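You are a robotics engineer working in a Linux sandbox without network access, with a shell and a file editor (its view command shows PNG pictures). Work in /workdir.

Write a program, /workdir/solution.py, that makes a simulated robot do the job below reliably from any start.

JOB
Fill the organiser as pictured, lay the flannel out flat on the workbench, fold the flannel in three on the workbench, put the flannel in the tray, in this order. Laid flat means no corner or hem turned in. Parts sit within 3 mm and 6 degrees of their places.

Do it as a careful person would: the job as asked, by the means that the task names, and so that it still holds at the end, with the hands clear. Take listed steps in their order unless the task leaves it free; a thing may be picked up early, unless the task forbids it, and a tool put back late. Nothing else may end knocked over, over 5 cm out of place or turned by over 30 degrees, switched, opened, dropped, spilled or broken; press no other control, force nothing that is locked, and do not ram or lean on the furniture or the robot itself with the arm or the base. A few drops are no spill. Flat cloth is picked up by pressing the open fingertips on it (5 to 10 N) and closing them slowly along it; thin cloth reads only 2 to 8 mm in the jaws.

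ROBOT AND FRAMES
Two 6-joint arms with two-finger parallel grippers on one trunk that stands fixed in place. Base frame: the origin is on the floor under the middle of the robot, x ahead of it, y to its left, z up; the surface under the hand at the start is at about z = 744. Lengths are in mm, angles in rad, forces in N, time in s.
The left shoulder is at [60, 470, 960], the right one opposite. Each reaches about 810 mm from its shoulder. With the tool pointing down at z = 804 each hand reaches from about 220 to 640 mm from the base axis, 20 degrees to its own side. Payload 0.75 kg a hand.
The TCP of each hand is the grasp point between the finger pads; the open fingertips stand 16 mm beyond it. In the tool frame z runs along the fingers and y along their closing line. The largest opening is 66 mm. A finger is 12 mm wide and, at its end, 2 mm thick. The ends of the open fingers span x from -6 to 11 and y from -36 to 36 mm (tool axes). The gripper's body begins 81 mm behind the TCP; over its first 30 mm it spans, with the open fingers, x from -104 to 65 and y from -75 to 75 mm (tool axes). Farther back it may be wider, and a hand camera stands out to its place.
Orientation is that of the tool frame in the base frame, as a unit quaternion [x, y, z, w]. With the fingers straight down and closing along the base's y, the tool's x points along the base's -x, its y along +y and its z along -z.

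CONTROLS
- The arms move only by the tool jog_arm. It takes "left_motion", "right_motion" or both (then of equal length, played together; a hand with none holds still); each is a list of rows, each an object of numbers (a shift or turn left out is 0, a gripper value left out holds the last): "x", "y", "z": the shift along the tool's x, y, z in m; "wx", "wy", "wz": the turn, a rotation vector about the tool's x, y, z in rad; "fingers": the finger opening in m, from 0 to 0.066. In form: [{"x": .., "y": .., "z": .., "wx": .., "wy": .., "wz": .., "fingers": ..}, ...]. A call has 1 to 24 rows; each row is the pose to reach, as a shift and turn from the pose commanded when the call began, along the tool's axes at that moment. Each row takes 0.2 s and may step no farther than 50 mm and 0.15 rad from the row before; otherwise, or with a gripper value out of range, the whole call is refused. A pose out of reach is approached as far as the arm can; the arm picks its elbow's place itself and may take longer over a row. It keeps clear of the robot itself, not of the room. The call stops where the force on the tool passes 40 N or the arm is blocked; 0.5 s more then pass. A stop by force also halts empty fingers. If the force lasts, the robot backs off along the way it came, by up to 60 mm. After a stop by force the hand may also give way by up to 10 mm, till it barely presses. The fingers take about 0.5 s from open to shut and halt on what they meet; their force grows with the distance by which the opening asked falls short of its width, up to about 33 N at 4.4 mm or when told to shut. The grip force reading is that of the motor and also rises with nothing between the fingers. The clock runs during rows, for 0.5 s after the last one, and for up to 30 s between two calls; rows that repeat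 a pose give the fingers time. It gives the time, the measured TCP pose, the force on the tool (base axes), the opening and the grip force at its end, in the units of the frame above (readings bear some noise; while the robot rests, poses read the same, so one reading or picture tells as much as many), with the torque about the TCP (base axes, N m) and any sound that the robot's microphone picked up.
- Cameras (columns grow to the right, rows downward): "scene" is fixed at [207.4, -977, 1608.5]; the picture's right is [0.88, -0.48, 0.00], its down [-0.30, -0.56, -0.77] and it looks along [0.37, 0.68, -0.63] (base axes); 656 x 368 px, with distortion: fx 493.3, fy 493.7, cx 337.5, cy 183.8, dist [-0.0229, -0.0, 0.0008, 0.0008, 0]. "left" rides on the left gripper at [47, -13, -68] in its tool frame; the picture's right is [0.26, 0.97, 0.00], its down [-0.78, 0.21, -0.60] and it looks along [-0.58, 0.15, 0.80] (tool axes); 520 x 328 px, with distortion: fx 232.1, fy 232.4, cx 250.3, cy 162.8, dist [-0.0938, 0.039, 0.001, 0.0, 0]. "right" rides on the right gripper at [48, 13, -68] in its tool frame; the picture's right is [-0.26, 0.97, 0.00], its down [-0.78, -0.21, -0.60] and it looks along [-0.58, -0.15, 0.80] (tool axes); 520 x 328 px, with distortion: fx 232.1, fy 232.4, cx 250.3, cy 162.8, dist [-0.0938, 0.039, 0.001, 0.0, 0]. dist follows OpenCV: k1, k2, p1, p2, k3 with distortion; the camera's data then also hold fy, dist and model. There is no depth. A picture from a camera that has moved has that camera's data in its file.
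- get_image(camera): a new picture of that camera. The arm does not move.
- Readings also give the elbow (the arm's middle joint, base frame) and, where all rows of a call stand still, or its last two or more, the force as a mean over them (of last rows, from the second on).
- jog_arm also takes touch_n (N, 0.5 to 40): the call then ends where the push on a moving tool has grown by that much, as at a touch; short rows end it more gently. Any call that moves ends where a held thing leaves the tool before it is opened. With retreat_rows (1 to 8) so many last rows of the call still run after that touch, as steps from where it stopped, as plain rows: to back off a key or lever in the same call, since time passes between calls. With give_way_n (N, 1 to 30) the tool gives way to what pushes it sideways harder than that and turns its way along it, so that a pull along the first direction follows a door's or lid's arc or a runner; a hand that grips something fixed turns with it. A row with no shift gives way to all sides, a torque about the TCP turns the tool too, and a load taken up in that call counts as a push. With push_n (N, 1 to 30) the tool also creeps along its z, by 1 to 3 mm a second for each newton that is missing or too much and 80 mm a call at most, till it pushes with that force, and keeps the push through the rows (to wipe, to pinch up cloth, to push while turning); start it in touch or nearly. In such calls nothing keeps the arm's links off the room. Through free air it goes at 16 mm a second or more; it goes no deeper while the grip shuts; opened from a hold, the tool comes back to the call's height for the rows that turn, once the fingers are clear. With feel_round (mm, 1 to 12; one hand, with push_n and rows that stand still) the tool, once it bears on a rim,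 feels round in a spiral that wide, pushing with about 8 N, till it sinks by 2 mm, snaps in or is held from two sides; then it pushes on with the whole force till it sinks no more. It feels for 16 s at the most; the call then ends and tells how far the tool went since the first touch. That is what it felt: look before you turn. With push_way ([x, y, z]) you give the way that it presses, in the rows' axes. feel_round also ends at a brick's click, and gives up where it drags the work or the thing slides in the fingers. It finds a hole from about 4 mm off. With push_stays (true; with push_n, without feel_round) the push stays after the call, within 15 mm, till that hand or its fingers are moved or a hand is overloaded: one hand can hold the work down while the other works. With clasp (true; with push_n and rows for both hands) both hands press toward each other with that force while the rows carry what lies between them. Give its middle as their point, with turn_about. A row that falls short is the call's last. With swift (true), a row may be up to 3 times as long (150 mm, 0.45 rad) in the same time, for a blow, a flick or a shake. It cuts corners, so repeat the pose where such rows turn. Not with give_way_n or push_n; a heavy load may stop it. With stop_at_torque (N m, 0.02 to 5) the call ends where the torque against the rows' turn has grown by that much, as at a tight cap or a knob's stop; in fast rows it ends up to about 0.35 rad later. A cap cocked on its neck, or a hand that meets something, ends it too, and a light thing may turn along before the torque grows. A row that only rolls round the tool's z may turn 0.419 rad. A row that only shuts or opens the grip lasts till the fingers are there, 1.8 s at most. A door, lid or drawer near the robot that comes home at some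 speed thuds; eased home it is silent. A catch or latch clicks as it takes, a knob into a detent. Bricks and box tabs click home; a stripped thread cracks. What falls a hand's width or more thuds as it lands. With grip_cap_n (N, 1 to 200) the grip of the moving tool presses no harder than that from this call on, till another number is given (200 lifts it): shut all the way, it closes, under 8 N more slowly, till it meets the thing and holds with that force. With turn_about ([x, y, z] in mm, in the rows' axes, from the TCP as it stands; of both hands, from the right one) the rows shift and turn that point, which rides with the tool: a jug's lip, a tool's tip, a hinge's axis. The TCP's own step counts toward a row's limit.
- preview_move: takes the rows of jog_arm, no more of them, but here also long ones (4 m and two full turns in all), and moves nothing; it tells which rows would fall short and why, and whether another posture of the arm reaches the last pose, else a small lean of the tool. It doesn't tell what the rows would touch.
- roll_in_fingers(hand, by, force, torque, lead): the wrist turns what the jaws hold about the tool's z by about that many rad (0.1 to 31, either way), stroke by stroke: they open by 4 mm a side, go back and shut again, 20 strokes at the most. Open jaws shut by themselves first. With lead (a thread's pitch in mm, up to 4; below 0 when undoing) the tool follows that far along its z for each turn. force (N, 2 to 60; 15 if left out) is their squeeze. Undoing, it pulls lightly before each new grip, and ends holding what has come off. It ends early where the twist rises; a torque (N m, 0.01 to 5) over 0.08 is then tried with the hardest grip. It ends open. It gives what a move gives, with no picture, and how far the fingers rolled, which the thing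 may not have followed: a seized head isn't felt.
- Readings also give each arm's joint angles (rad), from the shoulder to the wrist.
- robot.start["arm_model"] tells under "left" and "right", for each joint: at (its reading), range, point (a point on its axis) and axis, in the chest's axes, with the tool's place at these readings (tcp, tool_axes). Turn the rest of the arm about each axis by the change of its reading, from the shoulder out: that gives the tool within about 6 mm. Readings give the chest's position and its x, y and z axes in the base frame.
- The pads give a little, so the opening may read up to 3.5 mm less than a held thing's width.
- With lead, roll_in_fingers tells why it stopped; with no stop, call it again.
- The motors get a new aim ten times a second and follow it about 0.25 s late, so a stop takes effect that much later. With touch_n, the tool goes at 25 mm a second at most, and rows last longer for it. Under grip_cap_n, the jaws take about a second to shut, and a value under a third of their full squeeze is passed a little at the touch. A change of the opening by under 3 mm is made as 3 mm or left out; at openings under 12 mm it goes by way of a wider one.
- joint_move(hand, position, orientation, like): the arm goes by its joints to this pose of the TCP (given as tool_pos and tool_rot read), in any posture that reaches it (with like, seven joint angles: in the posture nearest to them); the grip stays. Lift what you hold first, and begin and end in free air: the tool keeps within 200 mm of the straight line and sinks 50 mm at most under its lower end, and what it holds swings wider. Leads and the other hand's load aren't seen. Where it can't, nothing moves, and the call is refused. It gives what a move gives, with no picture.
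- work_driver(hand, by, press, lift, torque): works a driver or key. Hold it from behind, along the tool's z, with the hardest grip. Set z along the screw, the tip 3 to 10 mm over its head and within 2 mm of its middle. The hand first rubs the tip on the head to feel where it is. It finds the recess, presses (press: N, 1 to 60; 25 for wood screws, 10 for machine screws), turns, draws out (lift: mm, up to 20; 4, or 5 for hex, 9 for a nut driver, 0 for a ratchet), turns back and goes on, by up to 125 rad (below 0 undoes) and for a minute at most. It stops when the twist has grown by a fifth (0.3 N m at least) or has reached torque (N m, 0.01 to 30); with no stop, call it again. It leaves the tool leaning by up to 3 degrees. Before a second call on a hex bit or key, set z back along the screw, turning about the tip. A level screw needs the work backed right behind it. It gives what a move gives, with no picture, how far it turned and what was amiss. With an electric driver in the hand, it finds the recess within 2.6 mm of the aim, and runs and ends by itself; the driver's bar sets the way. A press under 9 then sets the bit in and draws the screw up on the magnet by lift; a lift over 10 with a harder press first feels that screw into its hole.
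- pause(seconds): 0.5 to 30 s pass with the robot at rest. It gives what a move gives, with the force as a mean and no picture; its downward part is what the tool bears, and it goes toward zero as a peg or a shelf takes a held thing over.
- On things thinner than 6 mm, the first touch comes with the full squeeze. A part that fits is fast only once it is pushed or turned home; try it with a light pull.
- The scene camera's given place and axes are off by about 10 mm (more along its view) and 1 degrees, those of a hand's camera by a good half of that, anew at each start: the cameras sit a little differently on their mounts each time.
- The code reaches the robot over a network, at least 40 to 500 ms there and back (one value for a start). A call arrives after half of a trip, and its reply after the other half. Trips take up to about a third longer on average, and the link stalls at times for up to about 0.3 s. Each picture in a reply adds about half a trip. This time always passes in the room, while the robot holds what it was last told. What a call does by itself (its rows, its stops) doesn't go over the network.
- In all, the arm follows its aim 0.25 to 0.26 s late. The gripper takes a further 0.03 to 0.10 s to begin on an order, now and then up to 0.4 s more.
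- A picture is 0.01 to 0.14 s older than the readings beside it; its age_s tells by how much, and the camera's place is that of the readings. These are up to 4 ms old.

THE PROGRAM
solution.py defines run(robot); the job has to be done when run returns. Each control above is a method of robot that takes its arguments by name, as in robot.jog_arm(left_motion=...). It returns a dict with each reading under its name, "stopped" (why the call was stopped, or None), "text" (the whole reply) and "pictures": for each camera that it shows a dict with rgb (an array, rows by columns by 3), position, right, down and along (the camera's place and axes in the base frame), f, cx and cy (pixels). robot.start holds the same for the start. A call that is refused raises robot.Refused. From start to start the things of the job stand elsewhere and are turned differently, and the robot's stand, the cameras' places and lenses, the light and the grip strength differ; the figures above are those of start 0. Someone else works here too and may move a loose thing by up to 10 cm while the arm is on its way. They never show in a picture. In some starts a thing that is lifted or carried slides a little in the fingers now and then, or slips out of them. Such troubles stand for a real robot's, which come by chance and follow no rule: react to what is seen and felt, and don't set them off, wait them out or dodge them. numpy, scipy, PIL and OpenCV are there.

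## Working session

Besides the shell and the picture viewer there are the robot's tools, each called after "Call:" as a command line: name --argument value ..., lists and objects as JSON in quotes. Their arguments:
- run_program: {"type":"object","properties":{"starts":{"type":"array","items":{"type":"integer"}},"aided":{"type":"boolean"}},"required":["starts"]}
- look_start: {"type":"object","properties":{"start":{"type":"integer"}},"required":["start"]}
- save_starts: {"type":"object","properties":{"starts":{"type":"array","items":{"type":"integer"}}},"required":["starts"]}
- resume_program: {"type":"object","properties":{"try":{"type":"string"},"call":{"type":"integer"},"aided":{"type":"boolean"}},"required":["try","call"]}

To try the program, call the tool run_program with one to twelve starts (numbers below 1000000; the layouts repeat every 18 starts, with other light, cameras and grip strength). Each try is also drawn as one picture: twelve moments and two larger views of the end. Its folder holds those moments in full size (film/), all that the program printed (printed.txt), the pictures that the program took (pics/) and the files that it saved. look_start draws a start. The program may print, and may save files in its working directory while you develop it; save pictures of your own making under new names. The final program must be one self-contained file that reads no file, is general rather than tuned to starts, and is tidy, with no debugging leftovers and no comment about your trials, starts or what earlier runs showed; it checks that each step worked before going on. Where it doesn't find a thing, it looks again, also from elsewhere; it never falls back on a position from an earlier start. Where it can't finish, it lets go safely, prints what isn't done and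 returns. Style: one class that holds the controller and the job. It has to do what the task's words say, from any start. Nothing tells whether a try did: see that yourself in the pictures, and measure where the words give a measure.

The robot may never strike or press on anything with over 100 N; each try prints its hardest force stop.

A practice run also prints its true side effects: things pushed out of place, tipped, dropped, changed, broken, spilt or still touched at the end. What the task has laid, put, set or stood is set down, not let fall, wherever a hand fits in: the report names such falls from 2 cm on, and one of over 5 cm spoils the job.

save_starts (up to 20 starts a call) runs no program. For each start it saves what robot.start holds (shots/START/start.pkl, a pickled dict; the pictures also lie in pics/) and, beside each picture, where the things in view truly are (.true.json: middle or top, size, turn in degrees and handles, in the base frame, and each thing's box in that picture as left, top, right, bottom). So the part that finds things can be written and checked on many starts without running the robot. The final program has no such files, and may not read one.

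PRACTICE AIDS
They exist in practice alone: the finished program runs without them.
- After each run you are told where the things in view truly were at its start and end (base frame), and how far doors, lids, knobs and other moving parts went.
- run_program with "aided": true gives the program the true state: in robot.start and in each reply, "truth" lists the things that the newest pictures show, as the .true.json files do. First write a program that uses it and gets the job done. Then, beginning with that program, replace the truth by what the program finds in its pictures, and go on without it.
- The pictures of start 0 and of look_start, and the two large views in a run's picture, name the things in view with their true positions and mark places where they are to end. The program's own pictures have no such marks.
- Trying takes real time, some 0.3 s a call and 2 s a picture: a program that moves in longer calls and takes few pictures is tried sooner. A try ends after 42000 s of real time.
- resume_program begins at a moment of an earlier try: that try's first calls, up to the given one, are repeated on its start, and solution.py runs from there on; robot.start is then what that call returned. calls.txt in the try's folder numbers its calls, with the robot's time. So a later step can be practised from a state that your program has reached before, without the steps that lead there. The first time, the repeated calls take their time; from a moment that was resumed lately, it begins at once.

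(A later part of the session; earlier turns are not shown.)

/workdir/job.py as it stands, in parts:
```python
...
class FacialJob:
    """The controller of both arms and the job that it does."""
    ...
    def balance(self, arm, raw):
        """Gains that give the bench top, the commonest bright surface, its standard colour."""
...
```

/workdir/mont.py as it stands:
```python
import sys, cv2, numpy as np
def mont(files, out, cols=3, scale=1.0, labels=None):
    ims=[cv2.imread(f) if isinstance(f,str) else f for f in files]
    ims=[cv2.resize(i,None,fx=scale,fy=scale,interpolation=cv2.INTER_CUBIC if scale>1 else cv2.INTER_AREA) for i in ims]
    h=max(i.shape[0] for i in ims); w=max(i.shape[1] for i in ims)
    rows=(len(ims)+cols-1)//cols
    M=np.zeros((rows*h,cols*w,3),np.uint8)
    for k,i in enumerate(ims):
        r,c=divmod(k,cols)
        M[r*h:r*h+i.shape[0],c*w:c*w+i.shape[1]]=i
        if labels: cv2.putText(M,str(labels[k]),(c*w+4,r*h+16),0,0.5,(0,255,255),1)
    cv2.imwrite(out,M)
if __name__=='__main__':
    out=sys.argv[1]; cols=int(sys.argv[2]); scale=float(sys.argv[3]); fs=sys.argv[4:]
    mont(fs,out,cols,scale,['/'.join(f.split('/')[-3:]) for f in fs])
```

```bash
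cd /workdir && cat src/30_pictures.py; cat dev.py; cat off.py; cat t25.py; cat build.py; ls runs/065_start597 runs/065_start597/pics | head -40; ls runs/065_start597/pics/*.png | wc -l
```

```text
    # ------------------------------------------------------------------ pictures

    BENCH_TINT = np.array([6.0, -14.0])
    BENCH_LEVEL = 180.0
    BORDER = 14

    @staticmethod
    def tint(rgb):
        """Red and blue against green, in per cent on a log scale."""
        logs = np.log(np.maximum(rgb, 0) + 6)
        return 100 * (logs[..., ::2] - logs[..., 1:2])

    def look(self, hand):
        return self.develop(hand, self.robot.get_image(camera=hand)["pictures"][hand])

    def develop(self, hand, picture):
        """Straighten a hand's picture and balance its colours on the bench top."""
        arm = self.arms[hand]
        raw = np.asarray(picture["rgb"], np.float32)
        lens = np.array([[picture["f"], 0, picture["cx"]], [0, picture.get("fy", picture["f"]), picture["cy"]],
                         [0, 0, 1]])
        matrix = lens + [[0, 0, self.BORDER], [0, 0, self.BORDER], [0, 0, 0]]
        size = (raw.shape[1] + 2 * self.BORDER, raw.shape[0] + 2 * self.BORDER)
        maps = cv2.initUndistortRectifyMap(lens, np.array(picture.get("dist", [0] * 5), float), None, matrix,
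                                           size, cv2.CV_32FC1)
        rgb = cv2.remap(raw, *maps, cv2.INTER_CUBIC, borderMode=cv2.BORDER_REPLICATE).clip(0, 255)
        framed = cv2.remap(np.ones(raw.shape[:2], np.float32), *maps, cv2.INTER_LINEAR) > 0.99
        rgb = cv2.GaussianBlur(rgb * self.balance(arm, raw), (0, 0), 0.6)
        tint = self.tint(cv2.GaussianBlur(rgb, (0, 0), 0.6))
        view = SimpleNamespace(hand=hand, q=arm.q, opening=arm.opening, matrix=matrix, rgb=rgb, grey=rgb.mean(2),
                               red=tint[..., 0].copy(), blue=tint[..., 1].copy(), framed=framed, hues={})
        self.locate_view(view)
        return view

    def balance(self, arm, raw):
        """Gains that give the bench top, the commonest bright surface, its standard colour."""
        patches = cv2.resize(raw, None, fx=0.125, fy=0.125, interpolation=cv2.INTER_AREA).reshape(-1, 3)
        tints, green = self.tint(patches), patches[:, 1]
        bright = green > 0.75 * np.percentile(green, 95)
        if len(arm.tints) < 4000:
            plausible = (np.abs(tints - self.BENCH_TINT).max(1) < 14) & (patches.max(1) < 246)
            arm.tints = np.r_[arm.tints, tints[bright & plausible], [self.BENCH_TINT]]
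            close = norm(arm.tints[::8, None] - arm.tints, axis=-1) < 1.5
            arm.cast = np.median(arm.tints[close[close.sum(1).argmax()]], axis=0) - self.BENCH_TINT
        bench = bright & (norm(tints - arm.cast - self.BENCH_TINT, axis=1) < 4)
        if bench.sum() > 60:
            arm.level = np.median(green[bench])
        return (np.exp(-np.insert(arm.cast, 1, 0) / 100) * self.BENCH_LEVEL / arm.level).astype(np.float32)

    def locate_view(self, view):
        """Work out where a picture was taken from, and which of its pixels the fingers leave clear."""
        view.camera = self.tool(view.hand, view.q) @ self.mount(view.hand)
        hidden = (~view.framed).astype(np.uint8)
        blade = [(-2, 0, 17), (8, 0, 17), (8, 2.5, 17), (-27, 7, -54), (22, 7, -54), (22, 33, -54), (-27, 33, -54)]
        root = [(17, 20, -24), (18, 32, -28), (21, 43, -42), (23, 45, -56), (-40, 45, -80), (-40, -6, -80),
                (-20, 40, -30), (0, -6, -75)]
        for side, corners in itertools.product((-1, 1), (blade, root)):
            points = (np.array(corners) + [0, view.opening / 2, 0]) * [1, side, 1]
            pixels = self.project(view, points, self.mount(view.hand))
            cv2.fillConvexPoly(hidden, cv2.convexHull(np.round(pixels).astype(np.int32)), 1)
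        view.clear = 1 - cv2.dilate(hidden, np.ones((5, 5), np.uint8)).astype(np.float32)

    def project(self, view, points, camera=None):
        camera = view.camera if camera is None else camera
        seen = (points - camera[:3, 3]) @ camera[:3, :3]
        return seen[..., :2] / np.maximum(seen[..., 2:], 2) * np.diag(view.matrix)[:2] + view.matrix[:2, 2]

    def rays(self, view, pixels):
        pixels = np.asarray(pixels, float)
        flat = np.concatenate([pixels, np.ones(pixels.shape[:-1] + (1,))], -1)
        return self.unit(flat @ (view.camera[:3, :3] @ inv(view.matrix)).T)

    @staticmethod
    def sample(image, pixels):
        """Image values at pixels of any array shape; zero outside of the image."""
        flat = np.clip(pixels, -1e4, 1e4).reshape(-1, 2).astype(np.float32)
        padded = np.resize(flat, (len(flat) // 1024 + 1, 1024, 2))
        values = cv2.remap(image, padded, None, cv2.INTER_LINEAR)
        return values.reshape((-1,) + image.shape[2:])[:len(flat)].reshape(pixels.shape[:-1] + image.shape[2:])

    @classmethod
    def grid(cls, pose, half, step):
        """A raster of points in a pose's x-y plane, indexed by x and then y."""
        x, y = (np.arange(-int(h / step), int(h / step) + 1) * step for h in np.broadcast_to(half, 2))
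        return cls.apply(pose, np.stack(np.meshgrid(x, y, [0.0], indexing="ij"), -1)[:, :, 0])

    def across(self, view, camera, points, along, outward):
        """The pixels of points on edges and the directions in which one crosses these edges outward."""
        pixels = self.project(view, points, camera)
        normals = self.unit((self.project(view, points + 0.1 * along, camera) - pixels)[:, ::-1] * [-1, 1])
        out = self.project(view, points + 0.1 * outward, camera) - pixels
        return pixels, normals * np.sign((normals * out).sum(1))[:, None]

    @staticmethod
    def peaks(strength, offsets):
        """For each row, the offset of its greatest value, and that value (0 if it lies at an end)."""
        best = strength.argmax(1)
        inner, rows = best.clip(1, len(offsets) - 2), np.arange(len(best))
        before, peak, after = (strength[rows, inner + k] for k in (-1, 0, 1))
        share = 0.5 * (before - after) / np.minimum(before - 2 * peak + after, -1e-6)
        return offsets[inner] + share.clip(-1, 1) * (offsets[1] - offsets[0]), np.where(best == inner, peak, 0)

    def fit_edges(self, view, image, clear, camera, edges, reaches, spread=(20, 20, 20, 0.08, 0.08, 0.08)):
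        """Refine a camera pose so that model edges lie where the image rises outward.

        Gives the pose, its information, and the count and the share of clear edge points that fit.
        """
        change, spread = np.zeros(6), np.maximum(spread, 1e-5)

        def moved(x):
            return self.frame(camera[:3, 3]) @ self.twist(x) @ self.frame(rotation=camera[:3, :3])

        def misfit(x):
            gaps = self.project(view, edges[0][use], moved(x)) - targets[use]
            return (gaps * normals[use]).sum(1) / (0.2 * reach)

        for reach in reaches:
            pixels, normals = self.across(view, moved(change), *edges)
            offsets = np.arange(-reach - 1, reach + 1.1, 0.5)
            lines = pixels[:, None] + normals[:, None] * offsets[:, None]
            values, usable = self.sample(image, lines), self.sample(clear, lines) > 0.99
            found, rise = self.peaks((values[:, 2:] - values[:, :-2]) * (usable[:, 2:] & usable[:, :-2]),
                                     offsets[1:-1])
            in_view = usable[:, np.abs(offsets) <= 2].all(1)
            use = in_view & (rise > 3)
            targets = pixels + normals * found[:, None]
            change, information = self.solve(misfit, change, 1.2, spread)
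        count = int((np.abs(misfit(change)) < 1.6).sum())
        return moved(change), information, count, count / max(in_view.sum(), 1)

    def vantage(self, hand, target, distance, yaw, pitch):
        """A free tool pose whose camera sees the target above the gap between the fingers, or None."""
        eye, sight = self.mount(hand)[:3, 3], self.mount(hand)[:3, :3] @ self.unit(np.array([0, -0.2, 1]))
        sideways = self.unit(np.cross(target - self.arms[hand].shoulder[:3, 3], [0, 0, 1]))
        points = self.hand_points(self.WIDE)
        options = itertools.product(range(0, 400, 12), np.arange(-40, 33 + pitch / 2, 4))
        for farther, lean in sorted(options, key=lambda option: option[0] / 2 + abs(option[1])):
            rotation = Rotation.from_rotvec(sideways * np.radians(lean)).as_matrix() @ self.downward(yaw, pitch)
            pose = self.frame(target - rotation @ (eye + sight * (distance + farther)), rotation)
            placed = self.apply(pose, points)
            if (placed[:, 2].min() > self.bench + self.HEADROOM and self.reaches(hand, pose)
                    and self.distances(placed).min() > 25):
                return pose
        return None

    def paint(self, views, colour, points):
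        """From -1 to 1, how much the pictures show a colour at points; 0 where none shows them."""
        total, count = 0.0, 0.01
        for view in views:
            pixels = self.project(view, points)
            total += self.sample(self.hue(view, colour) * view.clear, pixels)
            count += self.sample(view.clear, pixels)
        return total / count

import pickle, copy, time, traceback, base64, zlib
import re
np.set_printoptions(precision=1, suppress=True, linewidth=200)
class Rec:
    """Logs every call with a snapshot of the controller."""
    def __init__(s, robot):
        s.r = robot; s.start = robot.start; s.Refused = robot.Refused; s.log = [dict(robot.start)]; s.job = None; s.marks = {}
    def __getattr__(s, name):
        def call(**kw):
            r = getattr(s.r, name)(**kw); d = dict(r); d['call'] = (name, kw); d['cpu'] = time.process_time(); s.log.append(d)
            if r.get('stopped'): print(f'   [call {len(s.log)-1}] STOPPED', r['stopped'])
            if name == 'jog_arm' and 'out of reach' in r['text']: print(f'   [call {len(s.log)-1}] REACH', re.search(r'\(row[^;]*;[^)]*', r['text'])[0])
            return r
        return call
class Dev(FacialJob):
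    def n(s): return len(s.robot.log) - 1
    def say(s, *a): print(f'[{s.n()}]', *a)
    def mark(s, name):
        s.old_truth = s.truth()
        s.robot.marks[name] = (s.n(), copy.deepcopy({k: v for k, v in s.__dict__.items() if k not in ('robot', 'views', 'keep', 'cloth')})); s.say('MARK', name)
    def truth(s):
        D = dict(s.__dict__.get('old_truth', {}))
        for r in s.robot.log:
            for t in r.get('truth', []): D[t['name']] = t
        return D
    def true_spin(s, name):
        T = s.truth(); return T and s.wrap(T['facial organiser']['yaw'] - T[TN[name]]['yaw'])
    def st(s, t=''):
        if VERBOSE: st(s, t)
        else: t != 'led' and s.say(t, *[a.opening for a in s.arms.values() if a.opening < 60])
    def note_cloth(s):
        c = s.cloth; p, size = c.pose, c.size; f = s.truth().get('flannel'); s.keep.append((s.n(), c.outline, [v.n for v in c.views]))
        s.say('cloth', len(c.views), round(c.share, 2), s.place_of(p), size.round(), *([(s.apply(inv(p) @ tomine(s), f['own_corners'])).round().astype(int).tolist(), f['lies_open'], round(f['top_z'] - s.bench)] if f and 'facial organiser' in s.truth() else []))
    def look(s, hand):
        v = FacialJob.look(s, hand); v.n = s.n(); return v
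VERBOSE = False
STATE = None
def run(robot):
    import io, contextlib
    rec = Rec(robot)
    if STATE:
        job = Dev.__new__(Dev); job.robot = rec; job.__dict__.update(pickle.loads(zlib.decompress(base64.b64decode(STATE)))); job.views = []
    else:
        job = Dev(rec)
    job.keep = []
    with open('out.txt', 'w') as f, contextlib.redirect_stdout(f):
        try: main(job)
        except Exception: print(traceback.format_exc())
    pickle.dump(dict(log=rec.log, marks=rec.marks, keep=job.keep), open('log.pkl', 'wb'))
def st(j, t='', pic=('scene',)):
    for c in pic: j.robot.get_image(camera=c)
    f = j.truth().get('flannel', {})
    j.say(t, *[f"{h[0]} {j.apply(j.tool(h), j.TIP) - [0, 0, j.bench]} o{a.opening}" for h, a in j.arms.items() if abs(j.tool(h)[1,3])<440 or j.tool(h)[2,3]<1000], str(f.get('own_corners')).replace('.0', ''), f.get('lies_open'), f.get('top_z'))
def tp(j, h, x, y, z, yaw, pitch=None):
    p = np.array([x, y, j.bench + z]); return j.tip_pose(p, yaw, j.least_pitch(h, p, yaw) if pitch is None else pitch)
def corners(j, off=(3, 4)): return np.array(j.truth()['flannel']['own_corners'])[:, :2] + off
def near(j, h, p, yaw, z=3):
    for d in sorted(range(-60, 61, 3), key=abs):
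        y = j.wrap(yaw + d + 45 * j.SIDE[h], 180) - 45 * j.SIDE[h]; t = j.least_pitch(h, np.r_[p, j.bench + z], y)
        if t is not None and t > -40: j.say('grasp', h, p, 'yaw', round(y), 'off', d, 'pitch', t); return tp(j, h, *p, z, y, t)
def leaned(j, h, p, R, least=0):
    p = np.array(p, float) + [0, 0, j.bench]; o = j.unit(np.r_[(p - j.arms[h].shoulder[:3, 3])[:2], 0])
    for a in range(least, 90, 2):
        M = j.frame(p, Rotation.from_rotvec(np.cross(o, [0, 0, 1]) * np.radians(a)).as_matrix() @ R) @ j.frame(-j.TIP)
        if j.joints(h, M)[2] > .7: break
    if not j.reaches(h, M): j.say('limit', h, p, a, j.joints(h, M))
    return M
TN = {'cleanser': 'cleanser bottle', 'toner': 'rose toner flask', 'serum': 'serum dropper bottle', 'clay pot': 'clay mask pot', 'cup': 'mask mixing cup', 'eye balm': 'eye balm pot'}
def tomine(j):
    o = j.truth()['facial organiser']; return j.landmark('organiser') @ inv(j.frame((*o['centre'][:2], o['foot_top_z'][1]), j.turn('Z', o['yaw'] + 90)))
import pickle,sys,time,numpy as np,cv2
from types import SimpleNamespace as NS
from numpy.linalg import inv,norm
from job import FacialJob
from tab import truth
from mont import mont
np.set_printoptions(precision=1,suppress=True,linewidth=200)
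def load(run):
    d=pickle.load(open(f'runs/{run}/log.pkl','rb')); return d if isinstance(d,dict) else dict(log=d)
def newjob(log): return FacialJob(NS(start=log[0]))
def replay(j,log):
    for n,r in enumerate(log):
        if 'time_s' in r: j.read(r)
        for h in j.HANDS:
            if h in r.get('pictures',{}):
                v=j.develop(h,r['pictures'][h]); v.n=n; v.truth={t['name']:t for t in r.get('truth',[])}; yield v
def show(v,pts=(),s=2,cols=((0,255,0),(0,0,255),(255,0,0),(0,255,255),(255,0,255),(255,255,0)),shade=False):
    im=v.rgb[...,::-1].clip(0,255)
    if shade: im=im+(1-v.clear[...,None])*[0,0,60]
    im=cv2.resize(im.clip(0,255).astype(np.uint8),None,fx=s,fy=s,interpolation=cv2.INTER_CUBIC)
    for k,P in enumerate(pts):
        for u,w in np.reshape(P,(-1,2)):
            x,y=int(round((u+.5)*s-.5)),int(round((w+.5)*s-.5))
            if 0<=x<im.shape[1] and 0<=y<im.shape[0]: im[y:y+1+(s>3),x:x+1+(s>3)]=cols[k%len(cols)]
    return im
def runs(): return ['005_start0','005_start7','005_start15']+[f'006_start{s}' for s in (1,2,3,5,6,8,9)]
def jobat(d,mark):
    j=FacialJob.__new__(FacialJob); import copy; j.__dict__.update(copy.deepcopy(d['marks'][mark][1])); return j
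def viewat(j,log,n):
    m=n
    while 'time_s' not in log[m]: m-=1
    j.read(log[m]); h=[c for c in log[n]['pictures'] if c!='scene'][0]; v=j.develop(h,log[n]['pictures'][h]); v.n=n; v.truth={t['name']:t for t in log[n].get('truth',[])}; return v
TN = {'cleanser': 'cleanser bottle', 'toner': 'rose toner flask', 'serum': 'serum dropper bottle', 'clay pot': 'clay mask pot', 'cup': 'mask mixing cup', 'eye balm': 'eye balm pot'}
def crop(j,v,name,pose,half=45,s=3,reach=2):
    pts=[j.hull(v,name,pose,c,j.sunk(name))[1] for c in j.SHAPES[name]]; rows,_=j.trace(v,name,pose,reach)
    im=show(v,[j.project(v,j.apply(pose,rows[:,:3])),rows[:,3:5]],s); c=j.project(v,j.apply(pose,[0,0,j.size(name)[0]/2]))
    return cv2.getRectSubPix(im,(2*half*s,2*half*s),tuple(np.round(c*s)+.5))
from off import *
import copy
d=load(sys.argv[1]); L=d['log']; j=jobat(d,sys.argv[2]); n0=d['marks'][sys.argv[2]][0]
class Rp:
    n=n0
    def __getattr__(s,name):
        def f(**k):
            Rp.n+=1; r=L[Rp.n]
            assert r['call'][0]==name,(Rp.n,name,r['call'][0]); return r
        return f
j.robot=Rp(); j.say=lambda *a:None; j.mark=j.note_cloth=lambda *a:None; j.st=lambda *a: j.robot.get_image()
keep=[k for k in d['keep'] if k[0]<=n0][-1]; j2=copy.copy(j); j2.arms=copy.deepcopy(j.arms); j.cloth=j.map_cloth([viewat(j2,L,k) for k in keep[2]])
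old=j.follow
def fol(paths,*a,**k):
    r=old(paths,*a,**k); s=str(Rp.n)
    for h,p in paths.items():
        A=j.arms[h]; q=j.joints(h,p[-1]); f=lambda v:np.round(1e3*v).astype(int)
        s+=f" {h[0]} err{f(A.q-q)} {(j.tool(h)-p[-1])[:3,3].round()} aim-goal{f(j.unchain(inv(A.shoulder)@A.aim)-q)[1:3]} lead{f(A.lead[:,1:3]).ravel()}"
    print(s); return r
j.follow=fol
j.fold(-1); j.fold(1)
"""build.py                 -> final solution.py
   build.py exp.py [run mark] -> dev solution (dev.py + exp.py's main(job)); with run/mark embeds the state for resume_program"""
import sys,glob,pickle,base64,zlib,re
body=''.join(open(f).read() for f in sorted(glob.glob('src/*.py'))).rstrip()+'\n'
open('job.py','w').write(body)
if len(sys.argv)==1:
    body=re.sub(r'(?m)^ *self\.(say|st|mark|note_cloth)\(.*\n','',body).replace(' as e:',':')
    open('solution.py','w').write(body+'\n\ndef run(robot):\n    FacialJob(robot).run()\n')
elif sys.argv[1]!='-':
    s=body+open('dev.py').read()+open(sys.argv[1]).read()
    if len(sys.argv)>2:
        n,st=pickle.load(open(f'runs/{sys.argv[2]}/log.pkl','rb'))['marks'][sys.argv[3]]
        n+=int(open(f'runs/{sys.argv[2]}/calls.txt').read().strip().split('\n')[-1].split()[0])-len(pickle.load(open(f'runs/{sys.argv[2]}/log.pkl','rb'))['log'])+1
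        s+=f"\nFROM={dict(flat=1,fold1=2,fold2=3).get(sys.argv[3],0)}"; s+=f'\nSTATE={base64.b64encode(zlib.compress(pickle.dumps(st)))!r}\n'; print('resume at call',n)
    open('solution.py','w').write(s); compile(s,'s','exec')
runs/065_start597:
calls.txt
film
film.png
pics
printed.txt
solution.py

runs/065_start597/pics:
000_left.json
000_left.png
000_right.json
000_right.png
000_scene.json
000_scene.png
006_left.json
006_left.png
008_left.json
008_left.png
010_left.json
010_left.png
013_left.json
013_left.png
016_left.json
016_left.png
018_left.json
018_left.png
021_left.json
021_left.png
023_left.json
023_left.png
026_left.json
026_left.png
031_right.json
031_right.png
034_right.json
034_right.png
036_right.json
036_right.png
039_right.json
419
```

```bash
cd /workdir && cat src/40_calib.py | sed -n 150,275p; cat e16.py e17.py o3.py; cat runs/065_start597/pics/006_left.json; python3 mont.py tmp/a.png 3 0.8 $(ls runs/065_start597/pics/*left.png | head -12)
```

```text
                    landmark = self.landmark(s.name, places[s.name], bench)
                    camera = inv(landmark) @ self.tool(s.hand, s.q, errors[s.hand]) @ camera
                rows.append(s.weight @ self.untwist(inv(s.camera) @ camera))
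            return np.concatenate(rows)

        start = np.concatenate([self.arms[hand].errors for hand in self.HANDS] + [np.zeros(len(known) - 34)])
        x, _ = self.solve(misfit, start, 3.0, np.r_[spread, spread, [15.0] * (len(known) - 34)])
        errors, self.bench, places = unpack(x)
        self.places.update(places)
        for hand in self.HANDS:
            self.arms[hand].errors = errors[hand]

    def discover(self, view, name):
        """Look for a landmark anywhere round the spot that a picture shows."""
        ray = self.rays(view, view.matrix[:2, 2])
        spot = view.camera[:3, 3] + ray * (self.bench - view.camera[2, 3]) / ray[2]
        pose, share = self.search([view], name, self.landmark(name, (*spot[:2], 0)), 330, range(-90, 90, 6))
        for flip in (0, 180):
            self.places[name] = self.place_of(pose) + [0, 0, flip]
            sighting = self.sight(view, name, 20)
            if sighting:
                self.note_sighting(view, name, *sighting)
                return True
        del self.places[name]
        return False

    def study(self, view):
        """Use every landmark in a picture for the calibration."""
        for name in ("organiser", "tray"):
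            sighting = view and name in self.places and self.sight(view, name)
            if sighting:
                self.note_sighting(view, name, *sighting)

    def visit(self, hand, target, distance, yaw, pitch):
        """Take a picture of a point from a given side; None if the arm cannot get there."""
        pose = self.vantage(hand, np.asarray(target, float), distance, yaw, pitch)
        if pose is None:
            return None
        self.move(hand, pose, speed=230)
        return self.look(hand)

    def find_landmark(self, hand, name):
        """Search the hand's side of the bench for a landmark."""
        for x, y, yaw in [(430, 330, 0), (430, 440, 0), (430, 200, 0), (480, 330, -70), (380, 380, 60), (430, 80, -30)]:
            side = self.SIDE[hand]
            self.move(hand, self.frame((x, side * y, 1030), self.downward(side * yaw, 22)), speed=230)
            view = self.look(hand)
            self.sight_fingers(view)
            if self.discover(view, name):
                return view
        raise self.Trouble(f"the {name} was not found")

    def find_border(self, views, colour, near, length):
        """The pose of the straight border near a pose at which a colour begins, going along x; or None."""
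        step, best, border = 3, 0.2, None
        for yaw in np.arange(-36, 37, 1.5):
            pose = near @ self.frame(rotation=self.turn("Z", yaw))
            points = self.grid(pose, (170, 540), step)
            painted = self.paint(views, colour, points)
            before = -painted if colour == "bench" else self.paint(views, "bench", points)
            begins = np.minimum(np.roll(painted, -2, 0), np.roll(before, 2, 0)).clip(-0.1, 1)[2:-2]
            scores = cv2.blur(begins, (int(length / step), 1), borderType=cv2.BORDER_CONSTANT)
            scores = cv2.GaussianBlur(scores, (9, 5), 0)
            if scores.max() > best:
                best, border = scores.max(), self.frame(points[2:-2].reshape(-1, 3)[scores.argmax()], pose[:3, :3])
        return border

    def find_leaflet(self, views):
        """Place the leaflet where its paper meets the bench, if it does anywhere behind the organiser."""
        half_x, half_y = self.LANDMARKS["leaflet"][:2]
        foot = self.find_border(views, "paper", self.landmark("organiser") @ self.frame((150, 0, -31)), 2 * half_y)
        if foot is not None:
            self.places["leaflet"] = self.place_of(foot @ self.frame((half_x, 0, 0)))

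    def relocate(self, views, name, span=125, turn=30):
        """Take over a landmark's new place if the pictures show it off its known one. Tells whether they show it."""
        known = self.landmark(name)
        pose, share = self.search(views, name, known, span, range(-turn, turn + 1, 2)) if views else (known, 0)
        if share > 0.23 and norm(self.untwist(inv(known) @ pose) * [1, 1, 0, 0, 0, 80]) > 5:
            self.places[name] = self.place_of(pose)
        return share > 0.23

    def find_again(self, hand, name):
        """Look whether a landmark still stands where it did, and search farther afield if it is not there."""
        views = []
        for distance, yaws, span, turn in [(360, (90, 10), 125, 30), (520, (-50, 50), 330, 90)]:
            views += filter(None, [self.visit(hand, self.landmark(name)[:3, 3], distance, -self.SIDE[hand] * yaw, 20)
                                   for yaw in yaws])
            if self.relocate(views, name, span, turn):
                return
        raise self.Trouble(f"the {name} was not found again")

    def park(self, *hands):
        """Raise the hands and take them to their own sides."""
        def route(hand):
            pose = self.tool(hand)
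            return [self.raised(pose, max(self.bench + 170 - pose[2, 3], 0)),
                    self.frame((330, self.SIDE[hand] * 450, 1030), self.downward())]

        for _ in range(3):
            if not self.travel({hand: route(hand) for hand in hands}, speed=230):
                break

    def survey(self):
        """Find the organiser, the board and the tray, and calibrate both arms on them."""
        for hand in self.HANDS:
            self.sight_fingers(self.develop(hand, self.robot.start["pictures"][hand]))
        self.park(*self.HANDS)
        views = [self.find_landmark("left", "organiser")]
        self.find_leaflet(views)
        for side in [(260, 90, 20), (250, 0, 25), (330, 0, -15), (260, -80, 20), (260, -150, 20)]:
            views.append(self.visit("left", self.landmark("organiser")[:3, 3], *side))
            self.study(views[-1])
        self.park("left")
        self.find_landmark("right", "tray")
        for name, side in [("tray", (360, -70, 20)), ("tray", (370, 10, -15)), ("tray", (350, 100, 15)),
                           ("organiser", (480, 50, -30)), ("organiser", (420, 90, -20))]:
            self.study(self.visit("right", self.landmark(name)[:3, 3], *side))
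        self.park("right")
        views = [view for view in views if view]
        for view in views:
            self.locate_view(view)
        self.find_leaflet(views)
        self.places["board"] = self.place_of(self.landmark("organiser") @ self.frame((-95, 0, 0)))
        self.relocate(views, "board", 40, 10)
        return views

def main(j):
    if STATE:
        j.held=None
        j.see_cloth(j.lane[:3,3])
        if FROM<2: return j.put_away_flannel()
        if FROM<3: j.say('fold2',j.fold(1))
        j.say('stowed',j.stow())
    else: j.run()
    j.robot.get_image(camera='scene'); j.move('left', j.vantage('left', j.landmark('organiser')[:3,3], 260, 0, 20)); j.robot.get_image(camera='left')
    T=j.truth()
    if T:
        o=T['facial organiser']; F=j.frame((*o['centre'][:2],o['foot_top_z'][1]),j.turn('Z',o['yaw']+90))
        j.say('FINAL',*[f"{norm(j.apply(inv(F),T[TN[n]]['centre'])[:2]-j.HOLES[n][:2]):.0f}/{j.true_spin(n)*(n!='cup'):.0f}/{T[TN[n]]['tilt']}/{T[TN[n]]['foot_top_z'][0]-F[2,3]+16:.0f}".replace('-0','0') for n in j.HOLES])
        t=T['tray']; j.say('INTRAY',j.apply(inv(j.frame((*t['centre'][:2],0),j.turn('Z',t['yaw']+90))),T['flannel']['own_corners'])[:,:2].round().astype(int).tolist())

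def main(j):
    views = j.survey()
    j.find_front(views + j.see_cloth(j.apply(j.landmark("board"), (40, -290, 0))).views)
    j.plan_lane()
    j.seated = list(j.HOLES); j.parts = {n: j.seat(n) for n in j.HOLES}
    j.mark('s')
"""o3.py RUN: very short digest of the whole job"""
import sys,glob,re
for d in sorted(glob.glob(f'runs/{sys.argv[1]}*'),key=lambda d:int(d.split('start')[1])):
    o='== '+d[9:]+f' L{int(d.split("start")[1])%18}:'; L=open(d+'/out.txt').read().split('\n')
    for l in L:
        w=re.sub(r'[\[\],]',' ',l).split()
        if len(w)<2: continue
        k=w[1]
        if k=='inspected': o+=f' {w[2][:3]}'+(f'(t{w[-1]})' if w[-1]!='0' else '')
        elif k=='last': o+=f' L{w[3]}'*(float(w[3])<.45)
        elif k=='plan': o+=f' p{w[3]}/{min(float(w[4]),float(w[5]))}'*(min(float(w[4]),float(w[5]))<3)
        elif k=='held': o+=(f' H({w[3]} z{w[6]} r{w[8]})')*(float(w[3])<.5 or abs(float(w[8]))>5 or abs(float(w[6]))>5)
        elif k=='hole': o+=f' hole{w[2]}/{w[3]}'*(float(w[3])<.7)
        elif k=='at': o+='.'
        elif k=='seat': o+=f' S{w[-6]}'*(float(w[-6])<.55)
        elif k=='label': o+=f' lab{w[2]}({w[3]})/{w[-1]}'.replace('.0','')*(abs(float(w[2]))>3.2 or float(w[3])>8)
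        elif k=='turn': o+=' TURN'
        elif k=='stand': o+=f' REPOS@{w[0]}'
        elif k=='cloth': o+=f' [{w[0]}: {w[7]}x{w[8]}'.replace('.','')+(f' {w[-2][-3:]} h{w[-1]}' if len(w)>12 else f' s{w[3]}')+']'
        elif k=='drift': o+=f' D{w[2]},{w[3]}/{w[5]}'*(float(w[5])<.9 or max(abs(float(w[2])),abs(float(w[3])))>9)
        elif k in('pinched','scooped'): o+=' P'+'/'.join(w[2:])
        elif k=='led': o+=' LOST'*(min(map(float,w[2:] or [0]))<1.5)
        elif k=='slide': o+=' sl'+w[2][0]
        elif k=='lane': o+='\n  lane '+','.join(str(round(float(x))) for x in w[2:5])
        elif k=='oblong': ob=' '.join(w[2:]).replace('.','')
        elif k=='MARK': o+=f' {w[2]}({ob})' if w[2][0]=='f' and w[2]!='filled' else ''
        elif k=='in': o+=f' tray({ob}){w[3]},{w[4]}' if w[2]=='tray' else ''
        elif k=='hems': o+=f' hems{w[2:]}'*(min([abs(float(x)) for x in w[2:]],default=9)>4.5)
        elif k=='short': o+=f' short{w[2]}'*(w[2]!='0')
        elif k=='shares': o+=f' min{min(map(int,w[2:]))}'
        elif k=='smoothed': o+='~'
        elif k in('carry','pressed','margin','lag','stow') or k.startswith('{'): pass
        elif k=='FINAL': o+=' | '+' '.join(w[2:]).replace('/0/0','')
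        elif k=='INTRAY': o+=' x'+','.join(w[2::2])
        elif 'File' in l or '~~' in l or l.startswith('    '): o+=(' <'+w[-1])*('File' in l)
        elif 'REACH' in l: o+=' R'+('body' if 'body' in l else 'str' if 'stretched' in l else 'j'+l.split('joint ')[-1][0])
        elif 'left the tool' in l: o+=' left'
        else: o+=' | '+re.sub(' +',' ',l.strip())[:90]
    print(o)
{"position": [411.8, 316.6, 1110.7], "right": [-0.2384, 0.9666, 0.0936], "down": [0.9421, 0.2068, 0.264], "along": [0.2359, 0.151, -0.96], "f": 232.1, "cx": 250.3, "cy": 162.8, "fy": 232.4, "dist": [-0.0938, 0.039, 0.001, 0.0, 0], "model": "radial", "age_s": 0.019}
```

View /workdir/tmp/a.png

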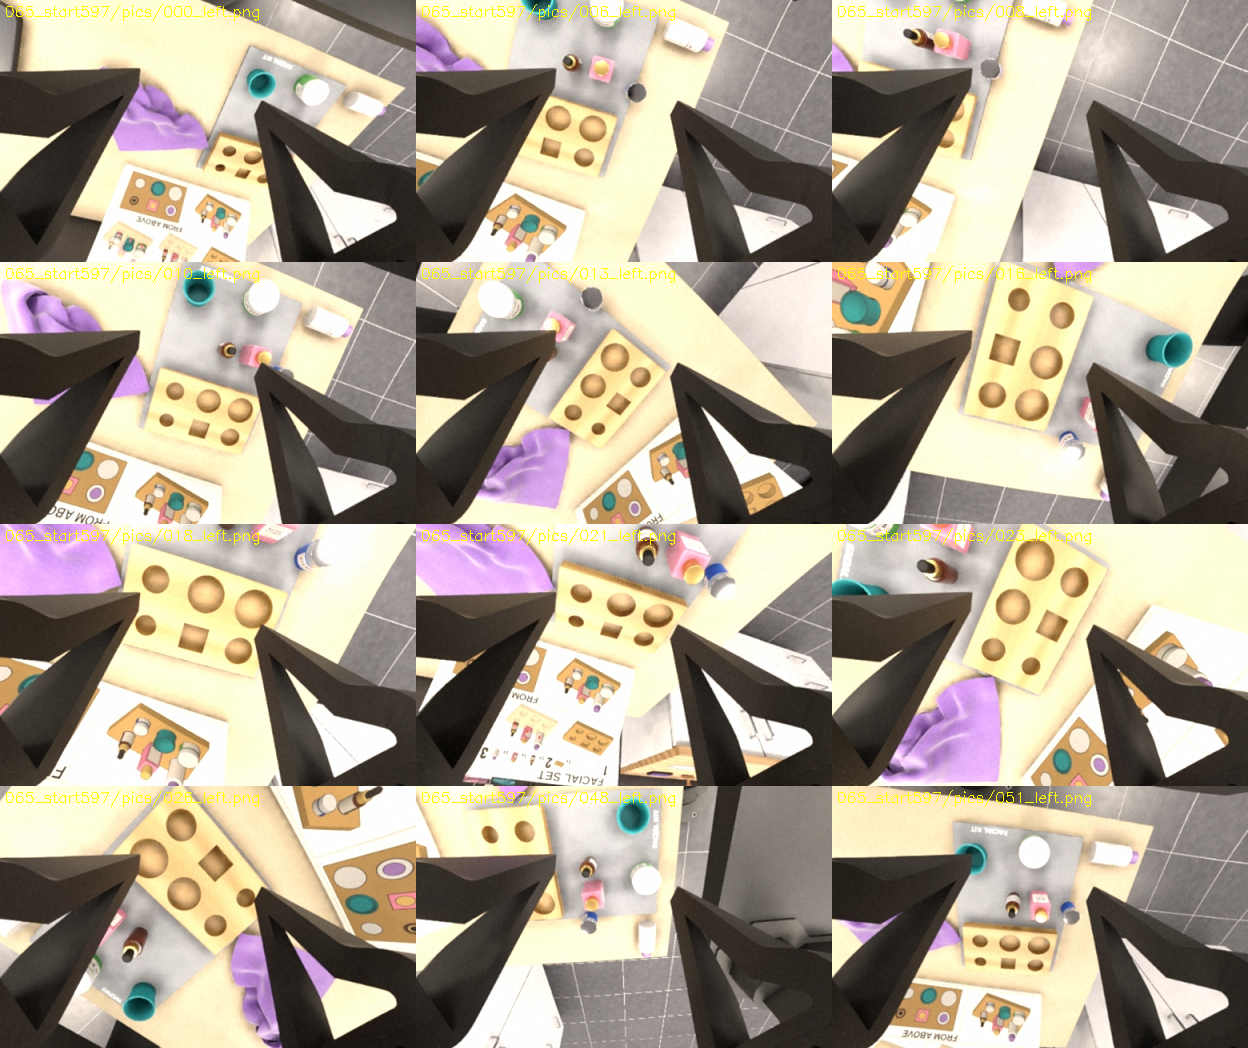

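```bash
cd /workdir && python3 build.py - && cat > t60.py <<'E'
from off import *
import glob,os
def run(d,h,nmax=14,verbose=False):
    j=FacialJob.__new__(FacialJob); arm=NS(tints=np.empty((0,2)),cast=np.zeros(2),level=180.)
    out=[]
    for f in sorted(glob.glob(f'{d}/pics/*_{h}.png'))[:nmax]:
        raw=cv2.imread(f)[...,::-1].astype(np.float32); g=j.balance(arm,raw)
        out.append(((raw.max(2)>=252).mean(),arm.level))
        if verbose: print(f[-13:],arm.cast,arm.level,len(arm.tints),round(out[-1][0],2))
    return arm.cast,np.array(out)
if __name__=='__main__':
    run('runs/065_start597','left',30,True)
    for d in sorted(glob.glob('runs/054*')+glob.glob('runs/06[45]*')+glob.glob('runs/053*')+glob.glob('runs/049*')+glob.glob('runs/043*')):
        s=d[5:]
        for h in ('left','right'):
            c,o=run(d,h); s+=f' | {c} clip {o[:,0].mean():.2f} lev {o[:,1].min():.0f}-{o[:,1].max():.0f}'
        print(s)
E
python3 t60.py
```

```text
/000_left.png [-3.5 11.5] 246.70312 318 0.36
/006_left.png [-3.4 11.6] 234.57812 653 0.3
/008_left.png [-3.3 11.7] 240.47656 1011 0.3
/010_left.png [-3.4 11.6] 232.67188 1355 0.33
/013_left.png [-3.  11.5] 232.92188 1770 0.34
/016_left.png [-3.2 11.5] 228.50781 2098 0.34
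/018_left.png [-3.1 11.4] 253.76562 2337 0.44
/021_left.png [-3.1 11.3] 247.90625 2643 0.42
/023_left.png [-3.  11.3] 242.91406 2940 0.43
/026_left.png [-3.1 11.4] 245.70312 3266 0.34
/048_left.png [-3.2 11.5] 243.85938 3550 0.22
/051_left.png [-3.2 11.5] 225.79688 3959 0.28
/053_left.png [-3.2 11.5] 232.41406 4265 0.36
/056_left.png [-3.2 11.5] 196.0625 4265 0.16
/059_left.png [-3.2 11.5] 210.375 4265 0.23
/061_left.png [-3.2 11.5] 222.64062 4265 0.29
/064_left.png [-3.2 11.5] 253.71875 4265 0.38
/066_left.png [-3.2 11.5] 246.58594 4265 0.23
/069_left.png [-3.2 11.5] 246.10938 4265 0.24
/071_left.png [-3.2 11.5] 240.26562 4265 0.34
/074_left.png [-3.2 11.5] 241.85156 4265 0.35
/076_left.png [-3.2 11.5] 216.0625 4265 0.23
/079_left.png [-3.2 11.5] 247.03125 4265 0.3
/081_left.png [-3.2 11.5] 226.71875 4265 0.4
/083_left.png [-3.2 11.5] 246.23438 4265 0.31
/086_left.png [-3.2 11.5] 248.60938 4265 0.28
/089_left.png [-3.2 11.5] 253.77344 4265 0.45
/091_left.png [-3.2 11.5] 243.32812 4265 0.32
/093_left.png [-3.2 11.5] 252.63281 4265 0.38
/096_left.png [-3.2 11.5] 243.35938 4265 0.36
043_start105 | [1.7 0.8] clip 0.01 lev 185-207 | [10.3 -4. ] clip 0.00 lev 151-184
043_start77 | [-2.6  4.7] clip 0.01 lev 166-209 | [-3.   3.7] clip 0.01 lev 182-225
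043_start83 | [ 0.9 -5. ] clip 0.05 lev 203-227 | [ 5.3 -7.8] clip 0.00 lev 146-175
043_start85 | [-1.9  0.9] clip 0.02 lev 177-211 | [-2.7  1.4] clip 0.00 lev 152-185
043_start86 | [2.3 1.8] clip 0.02 lev 183-220 | [2.5 1.6] clip 0.00 lev 157-181
043_start89 | [ 2.1 -3.8] clip 0.00 lev 182-209 | [ 0.5 -2.9] clip 0.00 lev 156-201
043_start90 | [0.4 2.4] clip 0.00 lev 156-194 | [2.5 2.5] clip 0.00 lev 147-182
043_start92 | [2.  1.8] clip 0.01 lev 184-211 | [-1.6  4.5] clip 0.01 lev 180-213
043_start96 | [-1.2  0.2] clip 0.08 lev 202-239 | [ 1.4 -1.2] clip 0.00 lev 171-193
043_start99 | [0.1 1.5] clip 0.00 lev 152-179 | [-2.2  2.7] clip 0.01 lev 180-224
049_start101 | [-1.5  1. ] clip 0.00 lev 171-197 | [ 2.7 -3.2] clip 0.00 lev 178-202
049_start109 | [ 3.  -0.2] clip 0.01 lev 164-200 | [ 3.6 -3. ] clip 0.00 lev 158-187
049_start111 | [2.  0.1] clip 0.00 lev 172-198 | [-1.3 -4.1] clip 0.00 lev 175-213
049_start112 | [ 4.4 -1.4] clip 0.01 lev 171-194 | [ 6.2 -0.6] clip 0.00 lev 149-180
049_start115 | [-1.7  0. ] clip 0.00 lev 161-184 | [ 2.6 -2.8] clip 0.00 lev 147-176
049_start116 | [-0.   1.2] clip 0.02 lev 192-219 | [ 2.2 -0.8] clip 0.00 lev 178-206
049_start118 | [-1.5  0.1] clip 0.00 lev 153-190 | [-3.3  2.7] clip 0.00 lev 139-182
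049_start120 | [-4.1  3.8] clip 0.00 lev 161-178 | [ 1.6 -2.6] clip 0.00 lev 161-186
049_start124 | [-1.7  2.7] clip 0.00 lev 166-195 | [-2.2  5.9] clip 0.01 lev 175-205
053_start126 | [-0.7  0.5] clip 0.09 lev 204-236 | [ 0.7 -1. ] clip 0.02 lev 192-228
053_start128 | [ 4.7 -5.5] clip 0.02 lev 186-215 | [ 7.  -4.8] clip 0.00 lev 169-193
053_start131 | [ 0.4 -0.6] clip 0.07 lev 202-232 | [-2.9 -1.4] clip 0.02 lev 197-234
053_start132 | [0.5 2.2] clip 0.00 lev 156-176 | [1. 0.] clip 0.00 lev 179-203
053_start134 | [ 1.  -0.4] clip 0.00 lev 167-203 | [-8.   5.4] clip 0.00 lev 164-206
053_start135 | [1.8 3.5] clip 0.03 lev 188-230 | [0.3 6.6] clip 0.01 lev 168-222
053_start139 | [2.1 1.6] clip 0.01 lev 171-209 | [ 2.3 -0.7] clip 0.00 lev 168-197
053_start140 | [ 2.8 -2.9] clip 0.01 lev 177-211 | [ 4.7 -1.1] clip 0.00 lev 146-174
053_start141 | [-0. -2.] clip 0.00 lev 163-201 | [ 2.  -5.4] clip 0.00 lev 171-209
053_start143 | [-0.8 -0.1] clip 0.00 lev 162-202 | [0.9 0.1] clip 0.00 lev 155-190
054_start180 | [-4.6  3.8] clip 0.01 lev 180-212 | [-0.5  1.2] clip 0.01 lev 170-209
054_start199 | [-1.5 -0.7] clip 0.01 lev 160-200 | [-0.7 -2.2] clip 0.00 lev 152-177
054_start218 | [-0.3  3.7] clip 0.01 lev 180-206 | [-2.5  2.3] clip 0.00 lev 168-190
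054_start237 | [ 5.8 -1. ] clip 0.00 lev 157-185 | [4.3 0.1] clip 0.01 lev 189-212
054_start256 | [ 2.  -1.4] clip 0.00 lev 149-188 | [-0.7 -0. ] clip 0.00 lev 156-204
054_start275 | [-0.1 -0.4] clip 0.00 lev 159-187 | [0.1 1.5] clip 0.00 lev 149-187
054_start294 | [-2.8  0.9] clip 0.13 lev 211-249 | [0.2 1.7] clip 0.00 lev 168-201
054_start313 | [ 0.5 -3.2] clip 0.01 lev 159-199 | [ 1.  -5.6] clip 0.00 lev 162-179
054_start332 | [-1.2  1.6] clip 0.01 lev 198-223 | [-1.2 -1.1] clip 0.00 lev 172-210
064_start351 | [0.8 0.8] clip 0.00 lev 158-189 | [-0.1  0. ] clip 0.00 lev 160-194
064_start370 | [ 3.5 -0.8] clip 0.02 lev 189-222 | [ 4.3 -0.2] clip 0.05 lev 184-229
064_start389 | [-0.3 -1.1] clip 0.00 lev 137-159 | [-0.2  0.4] clip 0.00 lev 150-178
064_start408 | [ 3.5 -0.4] clip 0.01 lev 173-217 | [-0.3  0.5] clip 0.00 lev 165-204
064_start427 | [-7.7  4.3] clip 0.14 lev 214-250 | [-1.1  2.7] clip 0.05 lev 194-238
064_start446 | [2.8 4.1] clip 0.08 lev 196-231 | [12.2 -4.2] clip 0.11 lev 182-213
064_start465 | [ 2.5 -0.9] clip 0.01 lev 174-209 | [0.1 0.9] clip 0.00 lev 167-200
064_start484 | [ 2.  -5.4] clip 0.01 lev 176-205 | [ 2.7 -4.4] clip 0.00 lev 159-201
064_start503 | [0.2 0.9] clip 0.01 lev 183-218 | [10.6 -6. ] clip 0.00 lev 151-186
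065_start540 | [2.4 0.7] clip 0.00 lev 167-197 | [-1.3  2.7] clip 0.01 lev 181-230
065_start559 | [1.4 5.6] clip 0.01 lev 181-219 | [-0.1  5. ] clip 0.00 lev 182-203
065_start578 | [-0.9  2.5] clip 0.00 lev 150-166 | [-0.9  1.5] clip 0.00 lev 161-191
065_start597 | [-3.2 11.5] clip 0.33 lev 196-254 | [ 2.5 -5.1] clip 0.05 lev 196-224
065_start616 | [-0.5  2.8] clip 0.01 lev 185-216 | [ 5.5 -0.3] clip 0.00 lev 166-194
065_start635 | [-11.3   9.8] clip 0.04 lev 192-227 | [-0.1  4.1] clip 0.00 lev 149-180
065_start654 | [3.4 1.2] clip 0.01 lev 174-216 | [2.7 0.2] clip 0.01 lev 182-216
065_start673 | [ 1.7 -0.6] clip 0.01 lev 170-208 | [1.7 0.3] clip 0.02 lev 197-228
065_start692 | [ 3.2 -4.1] clip 0.00 lev 162-197 | [-0.1 -1.9] clip 0.00 lev 144-189
```

```bash
cd /workdir; cat ck.py; mkdir -p tmp/held && mv runs/065_start597 tmp/held/ && python3 ck.py 065; mv tmp/held/065_start597 runs/
```

```text
"""ck.py RUN: per try, from the program's own pictures: filled organiser, flat, fold 1, fold 2, tray"""
import sys,glob,cv2,json,numpy as np
from mont import mont
def purple(im):
    b,g,r=[im[...,k].astype(float) for k in range(3)]
    return cv2.morphologyEx(((b>g*1.25)&(r>g*1.05)&(b>60)).astype(np.uint8),cv2.MORPH_OPEN,np.ones((5,5)))
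def info(f):
    im=cv2.imread(f); m=purple(im).astype(int); J=json.load(open(f[:-3]+'json'))
    return dict(f=f,n=int(f.split('/')[-1].split('_')[0]),left='left' in f,im=im,m=m,z=J['position'][2])
def best(P):
    return max(P,key=lambda p:-(p['m'][0].sum()+p['m'][:,0].sum()+p['m'][:,-1].sum())-0.3*(cv2.dilate(p['m'].astype(np.uint8),np.ones((7,7)))*(p['im'].max(2)<45))[135:].sum()*p['left']-(not p['left'])*p['m'][150:].sum()/100)
ims=[];lab=[]
for d in sorted(sum([glob.glob(f'runs/{r}*') for r in sys.argv[1:]],[]),key=lambda d:int(d.split('start')[1])):
    fs=sorted(glob.glob(d+'/pics/*t.png'),key=lambda f:int(f.split('/')[-1].split('_')[0]))
    P=[info(f) for f in fs[20:]]
    pairs=[k for k in range(len(P)-1) if P[k]['left'] and not P[k+1]['left'] and P[k+1]['n']==P[k]['n']+1]
    def before(k):
        Q=[]
        while P[k-1]['left'] and P[k-1]['z']>1010 and len(Q)<6: k-=1; Q.append(P[k])
        return best(Q)
    org=[p for p in P[:pairs[0]] if p['z']<1010 and p['m'].mean()<0.12][-1]
    k=pairs[-1]+2
    while P[k]['left']: k+=1
    t=len(P)
    while P[t-1]['n']-P[t-2]['n']<4: t-=1
    for p in (org,before(pairs[-2]),before(pairs[-1]),before(k),best(P[t-1:])):
        ims.append(p['im'][:290,60:460]); lab.append(f"{d.split('start')[1]} #{p['n']}")
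    print(d,'two-hand pinches',len(pairs))
mont(ims,'tmp/fl.png',5,0.62,lab)
runs/065_start540 two-hand pinches 3
runs/065_start559 two-hand pinches 3
runs/065_start578 two-hand pinches 3
runs/065_start616 two-hand pinches 3
runs/065_start635 two-hand pinches 3
runs/065_start654 two-hand pinches 7
runs/065_start673 two-hand pinches 3
runs/065_start692 two-hand pinches 3
```

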